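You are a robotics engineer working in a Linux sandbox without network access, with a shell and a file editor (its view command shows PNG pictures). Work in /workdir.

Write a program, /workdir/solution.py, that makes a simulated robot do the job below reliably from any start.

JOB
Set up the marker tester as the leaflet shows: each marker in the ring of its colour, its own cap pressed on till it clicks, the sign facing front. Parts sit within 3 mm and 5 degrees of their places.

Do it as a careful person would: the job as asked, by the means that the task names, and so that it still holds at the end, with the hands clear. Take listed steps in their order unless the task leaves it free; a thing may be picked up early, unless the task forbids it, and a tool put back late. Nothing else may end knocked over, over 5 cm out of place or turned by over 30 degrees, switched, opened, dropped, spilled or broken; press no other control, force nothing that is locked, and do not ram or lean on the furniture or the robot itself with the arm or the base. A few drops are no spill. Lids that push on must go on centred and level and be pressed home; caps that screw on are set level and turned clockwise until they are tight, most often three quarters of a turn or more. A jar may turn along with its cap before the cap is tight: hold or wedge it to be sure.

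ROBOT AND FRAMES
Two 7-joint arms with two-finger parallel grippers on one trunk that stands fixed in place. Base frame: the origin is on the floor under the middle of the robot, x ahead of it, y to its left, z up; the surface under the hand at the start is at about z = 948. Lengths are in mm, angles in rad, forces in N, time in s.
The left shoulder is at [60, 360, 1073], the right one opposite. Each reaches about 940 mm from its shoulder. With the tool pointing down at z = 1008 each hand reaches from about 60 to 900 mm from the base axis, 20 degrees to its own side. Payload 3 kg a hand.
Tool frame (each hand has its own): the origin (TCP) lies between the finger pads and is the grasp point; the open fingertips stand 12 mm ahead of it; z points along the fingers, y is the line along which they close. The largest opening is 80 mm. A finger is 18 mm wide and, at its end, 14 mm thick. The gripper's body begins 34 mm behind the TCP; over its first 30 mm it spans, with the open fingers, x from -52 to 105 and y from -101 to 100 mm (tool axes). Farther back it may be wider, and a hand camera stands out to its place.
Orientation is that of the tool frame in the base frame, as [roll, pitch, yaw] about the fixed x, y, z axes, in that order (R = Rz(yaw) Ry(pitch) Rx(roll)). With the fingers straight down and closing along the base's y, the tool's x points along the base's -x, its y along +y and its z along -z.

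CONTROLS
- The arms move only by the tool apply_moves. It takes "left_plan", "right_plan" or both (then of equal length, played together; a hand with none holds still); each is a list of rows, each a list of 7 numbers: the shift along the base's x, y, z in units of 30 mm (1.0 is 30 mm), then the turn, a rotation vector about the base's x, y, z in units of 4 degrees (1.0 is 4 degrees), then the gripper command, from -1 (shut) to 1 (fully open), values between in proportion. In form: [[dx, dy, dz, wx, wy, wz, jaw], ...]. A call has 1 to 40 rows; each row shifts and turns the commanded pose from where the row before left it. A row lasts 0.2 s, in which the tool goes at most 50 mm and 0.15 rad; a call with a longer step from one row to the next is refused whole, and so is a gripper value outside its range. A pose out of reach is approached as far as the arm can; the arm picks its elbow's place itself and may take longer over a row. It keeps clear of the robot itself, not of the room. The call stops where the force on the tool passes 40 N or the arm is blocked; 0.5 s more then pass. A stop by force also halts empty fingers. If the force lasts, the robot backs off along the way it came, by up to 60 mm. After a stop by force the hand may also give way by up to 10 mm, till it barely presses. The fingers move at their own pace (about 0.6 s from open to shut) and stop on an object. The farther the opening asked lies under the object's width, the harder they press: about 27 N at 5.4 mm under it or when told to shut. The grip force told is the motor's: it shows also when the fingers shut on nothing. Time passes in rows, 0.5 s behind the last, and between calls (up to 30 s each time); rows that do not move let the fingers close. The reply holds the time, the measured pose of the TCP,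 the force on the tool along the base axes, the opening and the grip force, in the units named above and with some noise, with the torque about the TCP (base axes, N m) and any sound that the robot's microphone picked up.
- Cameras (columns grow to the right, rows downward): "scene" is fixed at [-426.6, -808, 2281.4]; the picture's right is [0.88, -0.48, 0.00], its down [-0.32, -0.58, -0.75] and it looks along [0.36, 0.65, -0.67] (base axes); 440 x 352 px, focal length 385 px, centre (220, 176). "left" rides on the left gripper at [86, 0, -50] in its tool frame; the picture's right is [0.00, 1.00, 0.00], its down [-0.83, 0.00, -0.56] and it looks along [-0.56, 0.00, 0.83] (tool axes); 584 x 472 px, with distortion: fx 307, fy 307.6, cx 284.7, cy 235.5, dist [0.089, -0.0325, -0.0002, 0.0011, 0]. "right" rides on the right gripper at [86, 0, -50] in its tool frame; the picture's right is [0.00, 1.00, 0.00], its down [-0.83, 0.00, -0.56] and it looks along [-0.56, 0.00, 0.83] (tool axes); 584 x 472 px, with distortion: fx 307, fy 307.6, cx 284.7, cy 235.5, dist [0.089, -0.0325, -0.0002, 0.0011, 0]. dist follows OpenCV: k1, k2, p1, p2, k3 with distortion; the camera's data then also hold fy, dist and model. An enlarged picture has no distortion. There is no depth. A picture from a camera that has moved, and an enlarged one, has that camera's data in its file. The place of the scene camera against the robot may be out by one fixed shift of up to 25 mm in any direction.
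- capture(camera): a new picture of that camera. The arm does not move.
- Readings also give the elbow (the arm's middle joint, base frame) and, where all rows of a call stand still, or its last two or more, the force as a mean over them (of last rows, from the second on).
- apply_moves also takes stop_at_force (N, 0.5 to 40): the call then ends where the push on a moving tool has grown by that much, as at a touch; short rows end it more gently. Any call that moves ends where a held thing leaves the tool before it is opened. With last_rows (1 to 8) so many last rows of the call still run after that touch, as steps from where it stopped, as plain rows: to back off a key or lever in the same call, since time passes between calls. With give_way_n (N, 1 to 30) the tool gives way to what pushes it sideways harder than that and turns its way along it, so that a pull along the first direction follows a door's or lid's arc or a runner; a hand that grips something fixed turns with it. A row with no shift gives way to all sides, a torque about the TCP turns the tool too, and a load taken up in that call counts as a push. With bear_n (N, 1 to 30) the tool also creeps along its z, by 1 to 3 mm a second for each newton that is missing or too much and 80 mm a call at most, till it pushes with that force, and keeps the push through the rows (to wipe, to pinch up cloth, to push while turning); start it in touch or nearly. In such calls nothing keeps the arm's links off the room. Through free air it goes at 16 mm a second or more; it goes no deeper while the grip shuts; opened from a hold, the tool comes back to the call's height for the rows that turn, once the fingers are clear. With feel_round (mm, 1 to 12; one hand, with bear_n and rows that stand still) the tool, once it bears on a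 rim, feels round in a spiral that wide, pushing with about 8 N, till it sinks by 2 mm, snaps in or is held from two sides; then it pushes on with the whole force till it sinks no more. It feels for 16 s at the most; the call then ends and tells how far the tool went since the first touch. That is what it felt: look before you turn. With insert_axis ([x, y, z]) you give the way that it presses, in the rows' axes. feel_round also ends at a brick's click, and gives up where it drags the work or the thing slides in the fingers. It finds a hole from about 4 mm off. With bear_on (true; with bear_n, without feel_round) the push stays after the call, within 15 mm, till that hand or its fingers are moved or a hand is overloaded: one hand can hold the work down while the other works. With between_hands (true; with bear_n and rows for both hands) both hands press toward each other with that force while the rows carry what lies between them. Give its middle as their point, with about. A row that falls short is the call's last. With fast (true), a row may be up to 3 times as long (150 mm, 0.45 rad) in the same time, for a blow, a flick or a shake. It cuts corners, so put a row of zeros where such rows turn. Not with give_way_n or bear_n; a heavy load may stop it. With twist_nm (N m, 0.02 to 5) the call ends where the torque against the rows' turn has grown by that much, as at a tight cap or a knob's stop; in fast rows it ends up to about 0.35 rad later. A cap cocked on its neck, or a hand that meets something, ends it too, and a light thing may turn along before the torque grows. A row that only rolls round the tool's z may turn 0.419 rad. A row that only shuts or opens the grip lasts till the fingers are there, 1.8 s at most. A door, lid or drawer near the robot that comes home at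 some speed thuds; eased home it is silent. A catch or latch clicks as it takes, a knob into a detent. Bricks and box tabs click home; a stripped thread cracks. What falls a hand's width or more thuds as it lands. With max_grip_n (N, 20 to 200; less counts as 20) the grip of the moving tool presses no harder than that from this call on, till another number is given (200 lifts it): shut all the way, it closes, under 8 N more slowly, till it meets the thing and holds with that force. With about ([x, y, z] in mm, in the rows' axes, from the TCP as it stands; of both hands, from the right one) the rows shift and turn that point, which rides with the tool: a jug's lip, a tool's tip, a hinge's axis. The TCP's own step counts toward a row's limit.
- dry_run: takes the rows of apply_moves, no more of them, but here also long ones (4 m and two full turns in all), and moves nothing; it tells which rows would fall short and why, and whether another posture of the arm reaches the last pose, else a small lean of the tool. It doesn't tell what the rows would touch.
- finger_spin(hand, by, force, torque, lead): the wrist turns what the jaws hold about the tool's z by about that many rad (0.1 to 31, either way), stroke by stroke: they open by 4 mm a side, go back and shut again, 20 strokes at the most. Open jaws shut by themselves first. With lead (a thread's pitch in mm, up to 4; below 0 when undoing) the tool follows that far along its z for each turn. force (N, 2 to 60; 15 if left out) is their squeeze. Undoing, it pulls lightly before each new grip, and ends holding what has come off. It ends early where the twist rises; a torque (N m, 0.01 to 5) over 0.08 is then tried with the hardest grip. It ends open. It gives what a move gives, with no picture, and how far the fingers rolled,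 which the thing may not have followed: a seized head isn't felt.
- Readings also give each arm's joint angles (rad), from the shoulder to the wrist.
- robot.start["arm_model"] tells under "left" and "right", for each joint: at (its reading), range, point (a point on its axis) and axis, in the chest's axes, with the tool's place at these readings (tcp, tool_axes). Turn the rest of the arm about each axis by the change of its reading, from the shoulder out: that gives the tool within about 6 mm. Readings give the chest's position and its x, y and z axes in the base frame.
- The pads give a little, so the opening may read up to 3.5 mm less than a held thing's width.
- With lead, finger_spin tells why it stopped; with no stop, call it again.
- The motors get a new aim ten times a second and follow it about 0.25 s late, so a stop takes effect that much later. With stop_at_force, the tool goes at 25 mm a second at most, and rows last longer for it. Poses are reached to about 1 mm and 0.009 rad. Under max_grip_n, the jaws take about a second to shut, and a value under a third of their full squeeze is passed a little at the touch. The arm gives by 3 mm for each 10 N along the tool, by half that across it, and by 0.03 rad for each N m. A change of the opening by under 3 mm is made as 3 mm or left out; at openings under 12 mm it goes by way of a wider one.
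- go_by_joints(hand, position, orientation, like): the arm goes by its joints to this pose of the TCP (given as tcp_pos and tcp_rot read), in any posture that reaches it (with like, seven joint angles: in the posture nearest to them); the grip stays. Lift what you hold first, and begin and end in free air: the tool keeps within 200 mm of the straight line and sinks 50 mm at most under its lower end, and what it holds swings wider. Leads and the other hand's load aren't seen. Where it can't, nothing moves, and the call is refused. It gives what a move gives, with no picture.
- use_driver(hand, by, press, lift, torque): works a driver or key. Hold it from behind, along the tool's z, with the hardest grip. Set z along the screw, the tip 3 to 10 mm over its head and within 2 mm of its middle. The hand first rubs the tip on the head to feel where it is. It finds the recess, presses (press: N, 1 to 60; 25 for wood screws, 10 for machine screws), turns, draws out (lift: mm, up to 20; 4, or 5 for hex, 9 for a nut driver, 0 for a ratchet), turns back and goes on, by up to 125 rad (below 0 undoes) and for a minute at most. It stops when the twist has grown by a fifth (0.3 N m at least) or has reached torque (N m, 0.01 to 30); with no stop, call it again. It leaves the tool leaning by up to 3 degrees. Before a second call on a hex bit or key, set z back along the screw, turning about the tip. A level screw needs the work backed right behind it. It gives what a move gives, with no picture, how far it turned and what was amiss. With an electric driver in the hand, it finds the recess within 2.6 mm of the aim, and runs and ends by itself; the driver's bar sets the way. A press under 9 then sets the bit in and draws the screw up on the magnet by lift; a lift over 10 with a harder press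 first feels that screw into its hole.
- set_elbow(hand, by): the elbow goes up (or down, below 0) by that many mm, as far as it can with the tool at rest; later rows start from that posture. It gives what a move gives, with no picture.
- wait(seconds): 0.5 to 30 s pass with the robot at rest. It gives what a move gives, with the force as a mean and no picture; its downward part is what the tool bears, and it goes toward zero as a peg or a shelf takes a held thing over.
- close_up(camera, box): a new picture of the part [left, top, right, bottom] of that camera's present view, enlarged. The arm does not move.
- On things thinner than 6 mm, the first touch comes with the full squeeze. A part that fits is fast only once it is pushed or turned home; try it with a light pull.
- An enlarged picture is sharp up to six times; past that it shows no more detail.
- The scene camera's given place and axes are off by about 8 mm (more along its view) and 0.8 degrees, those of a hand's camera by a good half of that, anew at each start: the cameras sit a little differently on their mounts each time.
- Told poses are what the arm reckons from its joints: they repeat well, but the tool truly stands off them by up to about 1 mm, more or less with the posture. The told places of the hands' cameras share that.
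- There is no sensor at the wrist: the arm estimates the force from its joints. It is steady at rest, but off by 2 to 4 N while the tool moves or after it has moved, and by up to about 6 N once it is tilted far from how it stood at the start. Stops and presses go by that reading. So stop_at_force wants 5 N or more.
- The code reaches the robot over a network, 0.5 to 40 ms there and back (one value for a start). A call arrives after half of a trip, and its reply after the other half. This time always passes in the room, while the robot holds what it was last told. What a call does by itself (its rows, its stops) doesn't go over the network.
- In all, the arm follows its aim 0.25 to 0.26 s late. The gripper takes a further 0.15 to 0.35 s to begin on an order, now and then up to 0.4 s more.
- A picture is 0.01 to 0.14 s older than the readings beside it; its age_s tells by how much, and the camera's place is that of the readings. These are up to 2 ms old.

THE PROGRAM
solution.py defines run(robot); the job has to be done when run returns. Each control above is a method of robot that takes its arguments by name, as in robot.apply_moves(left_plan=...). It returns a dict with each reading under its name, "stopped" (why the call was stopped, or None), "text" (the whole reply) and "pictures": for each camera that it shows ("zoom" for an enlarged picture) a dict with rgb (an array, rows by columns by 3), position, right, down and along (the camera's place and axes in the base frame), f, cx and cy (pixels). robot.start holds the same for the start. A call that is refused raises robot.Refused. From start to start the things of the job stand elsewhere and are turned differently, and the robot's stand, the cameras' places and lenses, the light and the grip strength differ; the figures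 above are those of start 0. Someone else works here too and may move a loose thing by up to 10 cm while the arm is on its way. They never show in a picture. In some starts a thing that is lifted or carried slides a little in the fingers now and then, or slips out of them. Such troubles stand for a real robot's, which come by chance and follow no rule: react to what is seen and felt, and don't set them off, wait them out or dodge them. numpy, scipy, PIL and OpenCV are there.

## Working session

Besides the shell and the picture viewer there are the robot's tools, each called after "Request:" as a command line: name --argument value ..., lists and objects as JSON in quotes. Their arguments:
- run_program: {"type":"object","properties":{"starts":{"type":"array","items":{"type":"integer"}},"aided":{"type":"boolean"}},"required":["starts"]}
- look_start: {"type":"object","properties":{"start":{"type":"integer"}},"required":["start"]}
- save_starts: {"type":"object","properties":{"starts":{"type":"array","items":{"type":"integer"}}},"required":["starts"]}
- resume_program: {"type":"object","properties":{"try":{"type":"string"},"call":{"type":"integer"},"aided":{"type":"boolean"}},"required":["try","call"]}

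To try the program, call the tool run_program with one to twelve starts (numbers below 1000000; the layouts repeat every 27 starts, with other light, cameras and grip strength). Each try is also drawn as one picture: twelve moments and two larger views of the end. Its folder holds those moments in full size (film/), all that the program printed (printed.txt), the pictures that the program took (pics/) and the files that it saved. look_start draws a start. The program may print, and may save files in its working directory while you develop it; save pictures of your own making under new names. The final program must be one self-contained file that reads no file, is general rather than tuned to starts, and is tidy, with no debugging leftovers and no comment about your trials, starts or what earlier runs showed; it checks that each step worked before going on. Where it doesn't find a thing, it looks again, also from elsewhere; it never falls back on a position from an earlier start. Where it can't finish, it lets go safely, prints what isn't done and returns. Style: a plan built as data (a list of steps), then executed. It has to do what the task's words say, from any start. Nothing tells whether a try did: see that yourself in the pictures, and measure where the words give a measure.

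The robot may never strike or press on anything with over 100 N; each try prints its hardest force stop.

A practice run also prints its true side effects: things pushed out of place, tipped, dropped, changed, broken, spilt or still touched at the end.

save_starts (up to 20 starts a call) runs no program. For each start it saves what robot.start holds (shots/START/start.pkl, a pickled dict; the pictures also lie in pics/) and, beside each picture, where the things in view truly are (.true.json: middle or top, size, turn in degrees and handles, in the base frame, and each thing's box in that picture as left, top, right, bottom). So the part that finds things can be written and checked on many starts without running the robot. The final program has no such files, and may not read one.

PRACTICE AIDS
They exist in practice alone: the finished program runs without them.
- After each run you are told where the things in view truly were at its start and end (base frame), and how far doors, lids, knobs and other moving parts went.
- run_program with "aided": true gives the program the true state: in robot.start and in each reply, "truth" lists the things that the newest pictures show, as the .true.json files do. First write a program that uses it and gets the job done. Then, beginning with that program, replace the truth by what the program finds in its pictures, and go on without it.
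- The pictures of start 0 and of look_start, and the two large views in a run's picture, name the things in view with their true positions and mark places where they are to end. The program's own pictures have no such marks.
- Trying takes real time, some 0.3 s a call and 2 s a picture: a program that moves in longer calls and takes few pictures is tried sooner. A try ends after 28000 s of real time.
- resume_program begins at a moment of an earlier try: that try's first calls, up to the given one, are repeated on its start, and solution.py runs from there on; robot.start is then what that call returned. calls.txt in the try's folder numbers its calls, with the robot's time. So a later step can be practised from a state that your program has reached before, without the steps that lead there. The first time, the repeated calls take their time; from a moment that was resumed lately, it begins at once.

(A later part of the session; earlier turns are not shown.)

```bash
cd /workdir && ls dev runs && wc -l dev/*.py && cat dev/p1.py
```

```text
dev:
build.sh
collect.py
colstat.py
dbg.py
geo.py
layouts.py
lib.py
m0.pkl
mont.py
p1.py
p2.py
p3.py
p4.py
plancheck.py
prof.py
rect.py
vis0.py

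runs:
002_start1
004_start0
005_start0
006_start0
007_start0
008_start0
009_start0
010_start0
011_start1
011_start13
011_start17
011_start18
011_start19
011_start2
011_start20
011_start4
011_start5
011_start6
011_start7
011_start9
   15 dev/collect.py
   33 dev/colstat.py
   88 dev/dbg.py
   47 dev/geo.py
   21 dev/layouts.py
   48 dev/lib.py
   13 dev/mont.py
  461 dev/p1.py
  236 dev/p2.py
  415 dev/p3.py
  242 dev/p4.py
   49 dev/plancheck.py
   21 dev/prof.py
   29 dev/rect.py
   38 dev/vis0.py
 1756 total
"""Sets up the marker tester in the leaflet's order: back row of markers, their caps, front row, their caps, sign.

Lengths are in mm and angles in degrees. Everything is found with the hand cameras, which are first calibrated on
the stand's rings. Grips and routes are chosen against a model of the hand and of what has been seen.
"""
import itertools
from dataclasses import dataclass

import cv2
import numpy as np
from scipy.ndimage import gaussian_filter1d
from scipy.optimize import least_squares
from scipy.spatial.transform import Rotation

# ---------------------------------------------------------------- geometry

UP = np.array([0.0, 0.0, 1.0])
DOWN = np.diag([-1.0, 1.0, -1.0])


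class Trouble(Exception):
    """A check failed; the step has to be tried afresh."""


class NoRoute(Trouble):
    """An arm can't get to a pose; it has not moved."""


def unit(v):
    return v / np.maximum(np.linalg.norm(v, axis=-1, keepdims=True), 1e-9)


def dot(a, b):
    return np.sum(a * b, axis=-1)


def turn(vector):
    """Rotation matrices from rotation vectors."""
    return Rotation.from_rotvec(np.array(vector, float), degrees=True).as_matrix()


def about(axis, angle):
    """Rotation matrices about the x, y or z axis."""
    return turn(np.multiply.outer(angle, np.eye(3)["xyz".index(axis)]))


def turn_vector(R):
    return Rotation.from_matrix(R).as_rotvec(degrees=True)


def swing(a, b):
    """The shortest rotation vector that takes direction a to direction b."""
    normal = np.cross(a, b) + [0.0, 1e-7, 0.0]
    return unit(normal) * np.degrees(np.arctan2(np.linalg.norm(normal, axis=-1), dot(a, b)))[..., None]


def heading(v):
    return np.degrees(np.arctan2(v[..., 1], v[..., 0]))


def wrap(angle):
    return (angle + 180) % 360 - 180


def pointing(azimuth, tilt):
    """The tool's orientation with the fingers tilted from straight down toward an azimuth, the camera below them."""
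    return about("z", azimuth) @ about("y", -np.asarray(tilt, float)) @ DOWN


def grid(*axes):
    """All combinations of the given values, one to a row."""
    return np.stack(np.meshgrid(*axes, indexing="ij"), -1).reshape(-1, len(axes)).astype(float)


class Pose:
    """A rigid placement, or a batch of them."""

    def __init__(self, p=(0, 0, 0), R=np.eye(3)):
        self.p, self.R = np.asarray(p, float), np.asarray(R, float)

    def __matmul__(self, other):
        return Pose(self.p + np.einsum("...ij,...j->...i", self.R, other.p), self.R @ other.R)

    def __call__(self, points):
        return np.asarray(points, float) @ self.R.T + self.p

    def __getitem__(self, index):
        return Pose(self.p[index], self.R[index])

    @property
    def axis(self):
        return self.R[..., 2]

    def inverse(self):
        back = np.swapaxes(self.R, -1, -2)
        return Pose(-np.einsum("...ij,...j->...i", back, self.p), back)

    def raised(self, by):
        return Pose(self.p + np.multiply.outer(by, UP), self.R)

    def nudged(self, change, pivot=(0, 0, 0)):
        """Shifted along and turned about its own axes, the turn being about a pivot."""
        R = turn(change[3:])
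        return self @ Pose(change[:3] + pivot - R @ pivot, R)


def batch(poses):
    return Pose([pose.p for pose in poses], [pose.R for pose in poses])


def lathe(profile, sides=32):
    """Points on a body of revolution given as (height, radius) pairs."""
    angles = np.linspace(0, 2 * np.pi, sides, endpoint=False)
    return np.array([(r * np.cos(a), r * np.sin(a), h) for h, r in profile for a in angles])


def block(xs, ys, zs, spacing):
    """Points on the top and the sides of a box."""
    points = grid(*(np.linspace(lo, hi, int(np.ceil((hi - lo) / spacing)) + 1) for lo, hi in (xs, ys, zs)))
    return points[np.isin(points[:, 0], xs) | np.isin(points[:, 1], ys) | (points[:, 2] == zs[1])]


# ---------------------------------------------------------------- the kit's shapes
# The kit's frame lies under the middle of the stand, on the board; x points to its back, y to the left.

TABLE_HEIGHT, BOARD_THICKNESS = 948.0, 11.0
BOARD = ((-171, 139), (-310, 310), (-BOARD_THICKNESS, 0))
TIERS = [((-58, -10), (-85, 85), (0, 35)), ((-10, 58), (-85, 85), (0, 55))]
RACK = ((-117, 74), (148, 260), (0, 24))
NEST = ((-68, 68), (-96, 96), (0, 7))
HOLDER = ((-40, 68), (-292, -268), (0, 24))
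PEGS = grid((-91, -21, 49), (-215, -155), (0,))
RINGS = np.array([(x, y, z) for x, z in ((13, 55), (-33, 35)) for y in (52, 0, -52)], float)
ROWS = (range(0, 3), range(3, 6))
RING_OUTSIDE, RING_INSIDE, HOLE_DEPTH = 18.4, 11.1, 27.5
SLOT_FLOOR, SLOT_DEPTH = np.array([49.0, 0.0, 35.0]), 20.0
BARREL_LENGTH, MARKER_LENGTH, CAP_LENGTH = 92.0, 127.0, 46.4
SIGN_HALF_WIDTH, SIGN_HEIGHT = 77.0, 175.0

FIXTURES = np.vstack(
    [block(*box, 7) for box in TIERS] + [block(*box, 10) for box in (RACK, NEST, HOLDER)]
    + [peg + lathe([(7, 6.1), (13, 6.1), (14.3, 4)], 12) for peg in PEGS]
    + [grid((137,), range(-170, 291, 12), (30, 55, 78))]
    + [grid((150 + 0.72 * rise,), range(-170, 291, 20), (80 + rise,)) for rise in range(0, 270, 20)])


@dataclass(frozen=True, eq=False)
class Shape:
    """A part's form. Its z runs up from the end that goes in first; the sign's print faces its -x."""
    name: str
    length: float          # of the coloured body
    width: float           # between the fingers
    outline: np.ndarray    # corners of the coloured body
    surface: np.ndarray    # points on the whole part
    core: tuple            # the whole part as a rounded box: middle, half sizes, radius


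MARKER = Shape("marker", BARREL_LENGTH, 18.0, lathe([(0, 8), (1, 9), (91.3, 9), (92, 8.4)]),
               lathe([(h, 9) for h in np.linspace(0, 92, 12)] + [(100, 7.3), (108, 7.3), (119, 3.3), (127, 1)], 10),
               ((0, 0, 63.5), (0, 0, 58), 9.0))
CAP = Shape("cap", CAP_LENGTH, 19.5, lathe([(0, 9.75), (35, 9.75), (46.4, 8.95)]),
            lathe([(h, 9.75) for h in np.linspace(0, 46.4, 8)] + [(46.4, 4)], 14),
            ((0, 0, 23.2), (0, 0, 17), 10.0))
SIGN = Shape("sign", SIGN_HEIGHT, 3.0, grid((-1.5, 1.5), (-SIGN_HALF_WIDTH, SIGN_HALF_WIDTH), (0, SIGN_HEIGHT)),
             grid((0,), np.linspace(-SIGN_HALF_WIDTH, SIGN_HALF_WIDTH, 21), np.linspace(0, SIGN_HEIGHT, 23)),
             ((0, 0, SIGN_HEIGHT / 2), (1.5, SIGN_HALF_WIDTH, SIGN_HEIGHT / 2), 0.0))


@dataclass(eq=False)
class Part:
    shape: Shape
    colour: str = None
    ring: int = None
    pose: Pose = None      # where it was last seen or felt
    known: bool = False    # whether it is believed to be there still
    ends_known: bool = False
    done: bool = False

    def __str__(self):
        return " ".join(filter(None, (self.colour, self.shape.name)))

    @property
    def middle(self):
        return self.pose((0, 0, self.shape.length / 2))

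    @property
    def upright(self):
        return abs(self.pose.axis[2]) > 0.7

    @property
    def bodies(self):
        return [(self.shape.outline, self.colour)]


def end_for_end(pose, shape):
    return pose @ Pose((0, 0, shape.length), about("x", 180))


def inside(box, points, margin=0.0):
    (x0, x1), (y0, y1), _ = box
    x, y = points[..., 0], points[..., 1]
    return (x > x0 - margin) & (x < x1 + margin) & (y > y0 - margin) & (y < y1 + margin)


def support_height(points):
    """The height of what lies under points of the kit's frame."""
    height = np.full(points.shape[:-1], -BOARD_THICKNESS)
    for box in (BOARD, RACK, *TIERS):
        height[inside(box, points)] = box[2][1]
    return height


# ---------------------------------------------------------------- vision

BOARD_RGB = np.array([130.0, 112.0, 79.0])
HUES = {"red": (1, 16, 0.45), "orange": (26, 9, 0.68), "green": (120, 45, 0.24),
        "blue": (225, 26, 0.24), "purple": (293, 38, 0.22)}    # middle, half range, least saturation
COLOURS = (*HUES, "black")


def ramp(value, middle, width):
    return np.clip(0.5 + (value - middle) / width, 0, 1)


class View:
    """A picture with its camera's corrected pose and colour balance."""

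    def __init__(self, picture, mount=np.zeros(6), gain=1.0):
        left, _, right = np.linalg.svd(np.array([picture[k] for k in ("right", "down", "along")]).T)
        self.picture = picture
        self.told = Pose(picture["position"], left @ right)
        self.camera = self.told.nudged(mount)
        self.rgb = cv2.GaussianBlur(np.float32(picture["rgb"] * gain), (0, 0), 0.6)
        self.maps = {}

    def project(self, points, camera=None):
        lens, local = self.picture, (camera or self.camera).inverse()(points)
        x, y = (local[..., i] / np.maximum(local[..., 2], 1.0) for i in (0, 1))
        if "dist" in lens:
            k1, k2, p1, p2, k3 = lens["dist"]
            rr = np.minimum(x * x + y * y, 2.0)
            bulge = 1 + rr * (k1 + rr * (k2 + rr * k3))
            x, y = (x * bulge + 2 * p1 * x * y + p2 * (rr + 2 * x * x),
                    y * bulge + 2 * p2 * x * y + p1 * (rr + 2 * y * y))
        return np.stack([lens["f"] * x + lens["cx"], lens.get("fy", lens["f"]) * y + lens["cy"]], -1)

    def scale(self, points):
        """Pixels per mm at these points."""
        return self.picture["f"] / np.maximum(dot(points - self.camera.p, self.camera.axis), 1.0)

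    def shows(self, pixels, border=2):
        return np.all((pixels >= border) & (pixels <= np.array(self.rgb.shape[1::-1]) - 1 - border), axis=-1)

    @staticmethod
    def read(image, pixels):
        """The image's values at these pixels; zero outside it."""
        flat = np.float32(pixels).reshape(-1, 2)
        rows = np.resize(flat, (len(flat) // 1000 + 1, 1000, 2))
        values = cv2.remap(image, rows, None, cv2.INTER_LINEAR).reshape(-1, *image.shape[2:])
        return values[:len(flat)].reshape(*pixels.shape[:-1], *image.shape[2:])

    def likeness(self, colour):
        """For each pixel, from 0 to 1, how well it shows this colour."""
        if colour not in self.maps:
            hue, saturation, value = cv2.split(cv2.cvtColor(self.rgb / 255, cv2.COLOR_RGB2HSV))
            value, chroma = value * 255, value * saturation * 255
            if colour == "black":
                like = ramp(-value, -54, 20) * ramp(-chroma, -22, 10)
            elif colour == "white":
                like = ramp(value, 65, 20) * ramp(-saturation, -0.25, 0.1)
            else:
                middle, spread, least = HUES[colour]
                like = ramp(-abs(wrap(hue - middle)), -spread, 6) * ramp(saturation, least, 0.12)
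                like *= ramp(value, 62, 30) if colour == "orange" else ramp(chroma, 11, 6)
            self.maps[colour] = np.float32(like)
        return self.maps[colour]

    def share(self, colour, points):
        return self.read(self.likeness(colour), self.project(points))


def silhouette(view, corners, pose, count):
    """Evenly spread points of a convex body that lie on its outline in the view, with their outward normals there."""
    pixels = view.project(pose(corners))
    ring = cv2.convexHull(np.float32(pixels), returnPoints=False)[:, 0]
    ring = np.append(ring, ring[0])
    edges = np.diff(pixels[ring], axis=0)
    along = np.append(0, np.cumsum(np.linalg.norm(edges, axis=1)))
    at = (np.arange(count) + 0.5) / count * along[-1]
    edge = np.clip(np.searchsorted(along, at) - 1, 0, len(edges) - 1)
    points = np.stack([np.interp(at, along, corners[ring, i]) for i in range(3)], 1)
    normals = unit(edges[edge, ::-1] * (1, -1))
    return points, normals * np.sign(dot(normals, view.project(pose(points)) - pixels.mean(0)))[:, None]


def find_edges(view, points, normals, colour, reach):
    """Looks up to `reach` mm along the normals for the body's edge. Gives the pixels found and which are trustworthy."""
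    scale = np.median(view.scale(points))
    half = int(2 * max(reach * scale, 1.5)) + 6
    steps = 0.5 * np.arange(-half, half + 1)
    start = view.project(points)
    lines = start[:, None] + normals[:, None] * steps[:, None]
    if colour and reach > 1:
        strength = -60 * gaussian_filter1d(view.read(view.likeness(colour), lines), 2.5, axis=1, order=1)
    else:
        strength = np.linalg.norm(gaussian_filter1d(view.read(view.rgb, lines), 2, axis=1, order=1), axis=2)
    peak = 4 + (strength * (1 - 0.3 * (steps / steps[-1]) ** 2))[:, 4:-4].argmax(1)
    before, best, after = (strength[np.arange(len(points)), peak + i] for i in (-1, 0, 1))
    offset = steps[peak] + 0.25 * (before - after) / np.minimum(before - 2 * best + after, -1e-6)
    good = (best >= np.maximum(before, after)) & (best > 1.2) & view.shows(lines[:, [0, -1]], 0).all(1)
    found = start + normals * np.where(good, offset, 0)[:, None]
    if colour:
        within = found[:, None] - normals[:, None] * (1.5 + scale * np.array([[0.7], [1.5], [2.5]]))
        good &= view.read(view.likeness(colour), within).mean(1) > 0.35
    return found, good


@dataclass
class Fit:
    pose: Pose
    quality: float    # the share of the outline in view that has an edge where the pose puts it
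    misfit: float


def fit(views, bodies, guess, spread, reaches=(5, 2.5, 1.2, 0.7), usable=None, start=None):
    """Moves a set of convex bodies (corners, colour) until their outlines lie on the edges in the pictures.

    `spread` tells how far the pose may be from the guess, along and about its own axes, and `usable` picks
    the points of the outline that nothing hides.
    """
    pivot = np.vstack([corners for corners, _ in bodies]).mean(0)
    change = np.zeros(6) if start is None else start
    for reach in reaches:
        pose, seen, total, count = guess.nudged(change, pivot), [], 0, max(48, 140 // len(bodies))
        for view, (corners, colour) in itertools.product(views, bodies):
            points, normals = silhouette(view, corners, pose, count)
            placed = pose(points)
            keep = view.shows(view.project(placed), 6) & (usable(view, placed) if usable else True)
            if keep.any():
                found, good = find_edges(view, placed[keep], normals[keep], colour, reach)
                weights = normals[keep] / view.scale(placed[keep])[:, None]
                seen.append((view, points[keep][good], found[good], weights[good]))
                total += keep.sum()
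        if sum(len(points) for _, points, _, _ in seen) < 12:
            return Fit(guess, 0.0, 1.0)

        def gaps(trial):
            moved = guess.nudged(trial, pivot)
            return np.concatenate([dot(view.project(moved(points)) - found, weights)
                                   for view, points, found, weights in seen])

        def residuals(trial):
            gap = gaps(trial) / (0.25 * reach)
            return np.append(0.5 * np.sign(gap) * np.sqrt(np.log1p(gap * gap)), trial / spread)

        change = least_squares(residuals, change, method="lm", max_nfev=120).x
    gap, total = abs(gaps(change)), max(total, 0.4 * count * len(views) * len(bodies))
    return Fit(guess.nudged(change, pivot), np.sum(gap < 0.5) / total,
               1 - np.sum(np.exp(-(gap / 0.3) ** 2)) / total)


def ring_band(radius, centre=(0, 0, 0)):
    return lathe([(0, radius)], 16) + centre


def search_stand(view):
    """The stand's rough pose in a wide picture, from its pattern of six rings, or None."""
    step = 2.0
    xs, ys = np.arange(380, 940, step), np.arange(-560, 600, step)
    marked = np.maximum.reduce([view.likeness(colour) for colour in COLOURS])
    radius = step * np.hypot(*np.mgrid[-13:14, -13:14])
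    band = np.float32((radius > RING_INSIDE + 1) & (radius < RING_OUTSIDE - 1))
    around = np.float32((radius > RING_OUTSIDE + 2) & (radius < RING_OUTSIDE + 7))
    level, ringness = TABLE_HEIGHT + BOARD_THICKNESS, {}
    for z in set(RINGS[:, 2]):
        plan = view.read(marked, view.project(grid(xs, ys, (level + z,)))).reshape(len(xs), len(ys))
        ringness[z] = cv2.filter2D(plan, -1, band / band.sum() - around / around.sum())
    best, pose = 0.42, None
    for yaw in range(-60, 61, 3):
        offsets = np.rint(RINGS @ about("z", yaw).T / step).astype(int)
        score = np.mean([np.roll(ringness[ring[2]], -offset[:2], (0, 1)) for ring, offset in zip(RINGS, offsets)], 0)
        i, j = np.unravel_index(score.argmax(), score.shape)
        if score[i, j] > best:
            best, pose = score[i, j], Pose((xs[i], ys[j], level), about("z", yaw))
    return pose


def read_ring_colours(view, kit):
    """Gives each ring the colour that it shows, each colour once."""
    shares = [{colour: view.share(colour, kit(ring_band(14.7, ring))).mean() for colour in COLOURS} for ring in RINGS]
    return max(itertools.permutations(COLOURS), key=lambda order: sum(s[c] for s, c in zip(shares, order)))


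def search_rod(views, part, kit, others):
    """Rough poses of a marker or cap, the likeliest first. `others` are things of its colour that are accounted for."""
    shape, maps = part.shape, []
    radius, half = shape.width / 2, shape.length / 2
    for view in views:
        like = view.likeness(part.colour).copy()
        for corners in others:
            if np.all(view.scale(corners) < 30):
                cv2.fillConvexPoly(like, cv2.convexHull(np.int32(view.project(corners))), 0.15)
        maps.append(like)
    spots = grid(np.arange(-290, 150, 3), np.arange(-420, 420, 3), (0,))
    floor = support_height(spots)
    options = [(floor + radius, [about("z", yaw) @ about("y", 90) for yaw in range(0, 180, 12)]),
               (np.where(inside(RACK, spots) & (shape is MARKER), 0, floor) + half, [np.eye(3)])]
    found = []
    for height, turns in options:
        middles = kit(spots + np.outer(height, UP))
        lit = np.min([view.read(cv2.blur(like, (7, 7)), view.project(middles)) for view, like in zip(views, maps)], 0)
        middles = middles[np.argsort(-lit)[:min(1500, np.sum(lit > 0.25))]]
        for R in turns if len(middles) else ():
            axis, score = R[:, 2], 0
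            for view, like in zip(views, maps):
                ray = unit(middles - view.camera.p)
                across = np.cross(ray, axis)
                sine = np.maximum(np.linalg.norm(across, axis=1, keepdims=True), 0.3)
                beyond = half + (radius * abs(dot(ray, axis))[:, None] + 4) / sine

                def mean_at(places):
                    return np.mean([view.read(like, view.project(middles + s * axis + t * unit(across)))
                                    for s, t in places], 0)

                lengthwise = half * np.linspace(-0.85, 0.85, 5)
                score += (mean_at(itertools.product(lengthwise, (-0.6 * radius, 0, 0.6 * radius)))
                          - 0.6 * mean_at(itertools.product(lengthwise, (-radius - 4, radius + 4)))
                          - 0.3 * mean_at([(-beyond, 0), (beyond, 0)])) / len(views)
            found.append((score.max(), Pose(middles[score.argmax()] - half * axis, R)))
    return [pose for score, pose in sorted(found, key=lambda item: -item[0])[:3] if score > 0.3]


def tip_is_up(views, pose):
    """Whether a marker's white neck is at the end where this pose has it."""
    neck = lathe([(h, 3) for h in (98, 103, 108)], 6)
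    white = [sum(view.share("white", side(neck)).mean() for view in views) for side in (pose, end_for_end(pose, MARKER))]
    return white[0] >= white[1]


def mouth_evidence(views, part):
    """Above zero where the cap's mouth is at the end where its pose has it; a size of one or more is a clear sign.

    A mouth is darker than its rim, and the closed end tapers.
    """
    sides = (part.pose, end_for_end(part.pose, CAP))
    fits = [fit(views, part.bodies, side, np.array([1, 1, 1, 2, 2, 0.01]), (0.7, 0.7)) for side in sides]
    evidence = (fits[1].misfit - fits[0].misfit) / 0.06
    for view, (sign, side) in itertools.product(views, zip((1, -1), sides)):
        facing = dot(unit(side.p - view.camera.p), side.axis)
        if facing > 0.35 and view.shows(view.project(side.p), 20):
            bore, rim = (view.read(view.rgb, view.project(side(lathe(rings, 24)))).sum(1)
                         for rings in ([(0, 2), (0, 4), (0, 6)], [(0, 8.4)]))
            darkness = 1 - np.percentile(bore, 30) / np.median(rim)
            evidence += sign * facing * np.clip((darkness - 0.14) / 0.08, -1.5, 1.5)
    return evidence


def shows_print(views, pose):
    """Whether the sign's face in these views, its -x one, bears the coloured strokes."""
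    face = pose(grid((-1.5,), range(-55, 56, 2), range(60, 150)))
    return sum(view.share(colour, face).mean() for view in views for colour in ("red", "green", "blue")) > 0.02
```

```bash
cd /workdir && cat dev/p2.py
```

```text
# ---------------------------------------------------------------- arms

UPPER_ARM, FOREARM, FOREARM_KINK, WRIST_BACK, WRIST_ASIDE = 326.6, 392.8, 0.21, 207.0, 88.0
PAD_MIDDLE = 3.0
HAND_BOXES = [(Pose((-39.5, 0, -65.5)), (13.5, 22, 20.5)),             # behind the palm
              (Pose((96, 0, -68), about("y", -34)), (15, 15, 15)),     # camera
              (Pose((56, 0, -85), about("y", -25)), (34, 6, 6))]       # its stalk
HAND_CORNERS = np.vstack([grid((-20, 20), (-101, 101), (-34,)), grid((-31, 31), (-101, 101), (-95, -150)),
                          lathe([(-100, 45), (-290, 45)], 12)]
                         + [at(grid(*[(-h, h) for h in half])) for at, half in HAND_BOXES])
FAR = 30.0    # a clearance beyond which nothing is gained


def box_distance(*beyond):
    """The distance from a box, given how far a point lies beyond each pair of its faces."""
    return np.sqrt(sum(np.maximum(b, 0) ** 2 for b in beyond)) + np.minimum(np.maximum.reduce(beyond), 0)


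def hand_distance(points, opening):
    """The distance of points of the tool's frame from the fingers, the palm, the camera and the wrist."""
    x, y, z = abs(points[:, 0]), abs(points[:, 1]), points[:, 2]
    out = y - opening / 2
    parts = [box_distance(x - np.where(z < -7, 10.5, 9), np.maximum(-out, out - 14.5 - np.clip(12 - z, 0, 34) / 3),
                          abs(z + 11) - 23),
             box_distance(x - np.clip(20 - (z + 34) / 5.5, 20, 31), y - 101, abs(z + 92) - 58),
             box_distance(np.hypot(x, y) - 45, abs(z + 195) - 95)]
    parts += [box_distance(*(abs(at.inverse()(points)) - half).T) for at, half in HAND_BOXES]
    return np.minimum.reduce(parts)


def fingertip_height(R):
    """How high the lowest corner of the slightly open fingers is above the TCP."""
    return 12 * R[..., 2, 2] - abs(R[..., 2, :2]) @ (9, 29)


def segment_distance(points, a, b):
    """The least distance of the points from each of the segments a-b."""
    line = b - a
    along, squared = points @ line.T - dot(a, line), dot(points, points)[:, None] - 2 * points @ a.T + dot(a, a)
    share = np.clip(along / dot(line, line), 0, 1)
    return np.sqrt(abs(squared - 2 * share * along + share ** 2 * dot(line, line)).min(0, initial=1e6))


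class Hand:
    """One arm with its gripper and camera."""

    def __init__(self, robot, side):
        self.robot, self.side = robot, side
        self.outward = 1 if side == "left" else -1
        self.reply = start = robot.start
        self.shoulder = np.add(start["chest position"], np.array(start["arm_model"][side]["point"][0]) @ start["chest axes"])
        self.aim = self.pose
        self.opening = 80.0
        self.held = None          # the part in the fingers
        self.hold = None          # its pose in the tool's frame
        self.sounds = []
        self.mount, self.gain = np.zeros(6), 1.0
        self.lens = View(start["pictures"][side])
        self.eye = self.pose.inverse() @ self.lens.told

    def reading(self, name):
        return self.reply[f"{self.side}_{name}"]

    @property
    def pose(self):
        return Pose(self.reading("tcp_pos"), Rotation.from_euler("xyz", self.reading("tcp_rot")).as_matrix())

    def azimuth_to(self, point):
        return heading(point - self.shoulder)

    # -- the arm as a model

    def posture(self, tools):
        """For tool poses, with the elbow up: the elbow, the wrist, the way from it to the tool's axis, the wrist's bend."""
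        hub = wrist = tools.p - WRIST_BACK * tools.axis
        for _ in range(4):
            line = unit(wrist - self.shoulder)
            upward = unit(UP - line * line[..., 2:])
            span = np.clip(np.linalg.norm(wrist - self.shoulder, axis=-1, keepdims=True), 150, UPPER_ARM + FOREARM - 1)
            dip = np.arccos((FOREARM ** 2 + span ** 2 - UPPER_ARM ** 2) / (2 * FOREARM * span))
            forearm = line * np.cos(dip + FOREARM_KINK) - upward * np.sin(dip + FOREARM_KINK)
            ahead = unit(forearm - tools.axis * dot(forearm, tools.axis)[..., None])
            wrist = hub - WRIST_ASIDE * ahead
        elbow = wrist - FOREARM * (line * np.cos(dip) - upward * np.sin(dip))
        return elbow, wrist, ahead, np.degrees(np.arccos(np.clip(dot(forearm, tools.axis), -1, 1)))

    def roll(self, tools):
        """How far tool poses are turned about the fingers from the arm's own direction, counted outward."""
        yaw = heading(-(turn(swing(tools.axis, -UP)) @ tools.R)[..., 0])
        return wrap(self.outward * (yaw - self.azimuth_to(tools.p)) + 45) - 45

    def ease(self, tools):
        """How well tool poses are within the arm's range: mm of reach to spare, less near the joints' ends."""
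        _, wrist, _, bend = self.posture(tools)
        spare = UPPER_ARM + FOREARM + 4 - np.linalg.norm(wrist - self.shoulder, axis=-1)
        roll = self.roll(tools)
        return np.minimum.reduce([spare, 115 - roll, roll + 210, 168 - bend])

    def clearance(self, tools, cloud, floor, opening, load=None):
        """The least distance of the hand, the forearm and a load (shape, hold) from the points and the floor."""
        opening = np.broadcast_to(opening, len(tools.p))
        least = np.full(len(tools.p), FAR)
        tall = cloud[cloud[:, 2] > floor + 50][::2]
        for first in range(0, len(least), 100):
            rows = slice(first, first + 100)
            some = tools[rows]
            local = np.float32(cloud) @ np.float32(some.R) - np.float32(some.p[:, None] @ some.R)
            near = (local[..., 2] < 12 + FAR) & (abs(local[..., 1]) < 101 + FAR) & (abs(local[..., 0] - 30) < 90 + FAR)
            pose_index = np.nonzero(near)[0]
            np.minimum.at(least[rows], pose_index, hand_distance(local[near], opening[rows][pose_index]))
            if load:
                middle, half, radius = load[0].core
                beyond = abs(load[1].inverse()(local) - middle) - half
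                least[rows] = np.minimum(least[rows], box_distance(*np.moveaxis(beyond, -1, 0)).min(1) - radius)
        elbow, wrist, ahead, _ = self.posture(tools)
        inward = self.outward * np.cross(tools.axis, ahead)
        for end, radius in ((wrist + 78 * inward, 54), (wrist + 80 * ahead, 48), (elbow, 58)):
            above = np.minimum(wrist[:, 2], end[:, 2]) - floor
            least = np.minimum(least, np.minimum(segment_distance(tall, wrist, end), above) - radius)
        lowest = np.minimum(fingertip_height(tools.R) + 5, (tools.R[:, 2] @ HAND_CORNERS.T).min(1))
        return np.minimum(least, tools.p[:, 2] + lowest - floor)

    def between(self, a, b, step, angle_step):
        """Poses from a to b; the hand rolls the way that its last joint allows."""
        tilts = [swing(-UP, pose.axis) for pose in (a, b)]
        yaws = [self.azimuth_to(pose.p) + self.outward * self.roll(pose) for pose in (a, b)]
        angle = np.linalg.norm(tilts[1] - tilts[0]) + abs(yaws[1] - yaws[0])
        count = int(max(1, np.ceil(np.linalg.norm(b.p - a.p) / step), np.ceil(angle / angle_step)))
        return [Pose(a.p + s * (b.p - a.p), turn(tilts[0] + s * (tilts[1] - tilts[0]))
                     @ about("z", yaws[0] + s * (yaws[1] - yaws[0])) @ DOWN) for s in np.arange(1, count + 1) / count]

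    def along(self, start, stops, step, angle_step):
        return [pose for a, b in zip([start, *stops], stops) for pose in self.between(a, b, step, angle_step)]

    # -- moving

    def rows(self, poses):
        jaw = float(np.clip(self.opening / 40 - 1, -1, 1))
        return [[*map(float, (b.p - a.p) / 30), *map(float, turn_vector(b.R @ a.R.T) / 4), jaw]
                for a, b in zip([self.aim, *poses], poses)]

    def can_follow(self, stops):
        rows = self.rows(self.along(self.aim, stops, 200, 40))[:40]
        return "fall short" not in self.robot.dry_run(**{f"{self.side}_plan": rows})["text"]

    def play(self, poses, **options):
        """Runs through the poses, a row for each. Tells whether the way was cut short."""
        for first in range(0, len(poses), 40):
            some = poses[first:first + 40]
            self.reply = self.robot.apply_moves(**{f"{self.side}_plan": self.rows(some)}, **options)
            self.sounds.append(str(self.reply.get("heard", "")))
            self.aim, pose = some[-1], self.pose
            if self.reply["stopped"] or np.linalg.norm(pose.p - self.aim.p) > 1.8:
                self.aim = Pose(pose.p, self.aim.R)
            if np.linalg.norm(turn_vector(pose.R @ self.aim.R.T)) > 1.8:
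                self.aim = Pose(self.aim.p, pose.R)
            if self.held:
                part, part.pose = self.held, pose @ self.hold
                if self.reading("opening") < 0.5 * part.shape.width:
                    self.held, part.known = None, False
                    raise Trouble(f"the {part} slipped out of the fingers")
            if self.reply["stopped"]:
                return True
        return False

    def follow(self, stops, slow=None):
        """Goes through free air by way of these poses, slowly where asked, and comes to rest."""
        poses = []
        for i, (a, b) in enumerate(zip([self.aim, *stops], stops)):
            poses += self.between(a, b, *((14, 4) if slow is None or slow[i] else (36, 7))) + [b]
        for _ in range(3):
            if self.play(poses):
                raise Trouble(f"the {self.side} hand was stopped on its way: {self.reply['stopped']}")
            if self.aim is stops[-1]:
                return
            poses = self.between(self.aim, stops[-1], 14, 4) + [stops[-1]]
        if np.linalg.norm(self.pose.p - stops[-1].p) > 4:
            raise Trouble(f"the {self.side} hand did not get where it was sent")

    def feel(self, goal, force):
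        """Creeps toward the goal. Tells whether it touched something."""
        return self.play(self.between(self.aim, goal, 4.5, 3), stop_at_force=force)

    def press_down(self, force):
        self.play([self.aim] * 8, bear_n=force, insert_axis=[0, 0, -1])

    def open(self, width):
        self.held = None
        if width != self.opening:
            self.opening = width
            self.play([self.aim])

    def grip(self, part, hold, width):
        """Shuts the fingers on a part that should be about this wide; they centre it between them."""
        error, before = self.pose.inverse() @ self.aim, self.opening
        self.open(0.0)
        gap = self.reading("opening")
        if not max(width - 4, width / 2) < gap < width + 3:
            self.open(before)
            part.known = False
            raise Trouble(f"the fingers shut to {gap} mm on the {part}")
        self.held, self.hold = part, Pose(error.p * (1, 0, 1), about("y", turn_vector(error.R)[1])) @ hold

    # -- looking

    def picture(self, points=None):
        """A wide picture, or one enlarged on these points. The view also holds the tool's pose at that moment."""
        box = None
        if points is not None:
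            pixels = self.lens.project(points, (self.pose @ self.eye).nudged(self.mount))
            size = np.array(self.lens.rgb.shape[1::-1]) - 1
            half = size / 2 * np.clip(np.max(np.ptp(pixels, axis=0) / size) * 1.1, 1 / 6, 1)
            middle = np.clip((pixels.min(0) + pixels.max(0)) / 2, half, size - half)
            if half[0] < 0.42 * size[0]:
                box = [int(round(v)) for v in (*(middle - half), *(middle + half))]
        if box:
            picture = self.robot.close_up(camera=self.side, box=box)["pictures"]["zoom"]
        else:
            picture = self.robot.capture(camera=self.side)["pictures"][self.side]
        view = View(picture, self.mount, self.gain)
        view.tool, view.opening = view.told @ self.eye.inverse(), self.reading("opening")
        return view


def past_fingers(view, points):
    """Which points the view's own fingers don't hide or crowd."""
    ends, eye = view.tool.inverse()(points), view.tool.inverse()(view.camera.p)
    hidden = np.zeros(len(points), bool)
    for x in (11, 0, -11):
        share = np.clip((eye[0] - x) / np.maximum(eye[0] - ends[:, 0], 1e-3), 0, 1.1)
        _, y, z = (eye + share[:, None] * (ends - eye)).T
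        out = abs(y) - view.opening / 2
        hidden |= (share < 1.1) & (z < 14.5) & (out > -2.5) & (out < 30)
    return ~hidden
```

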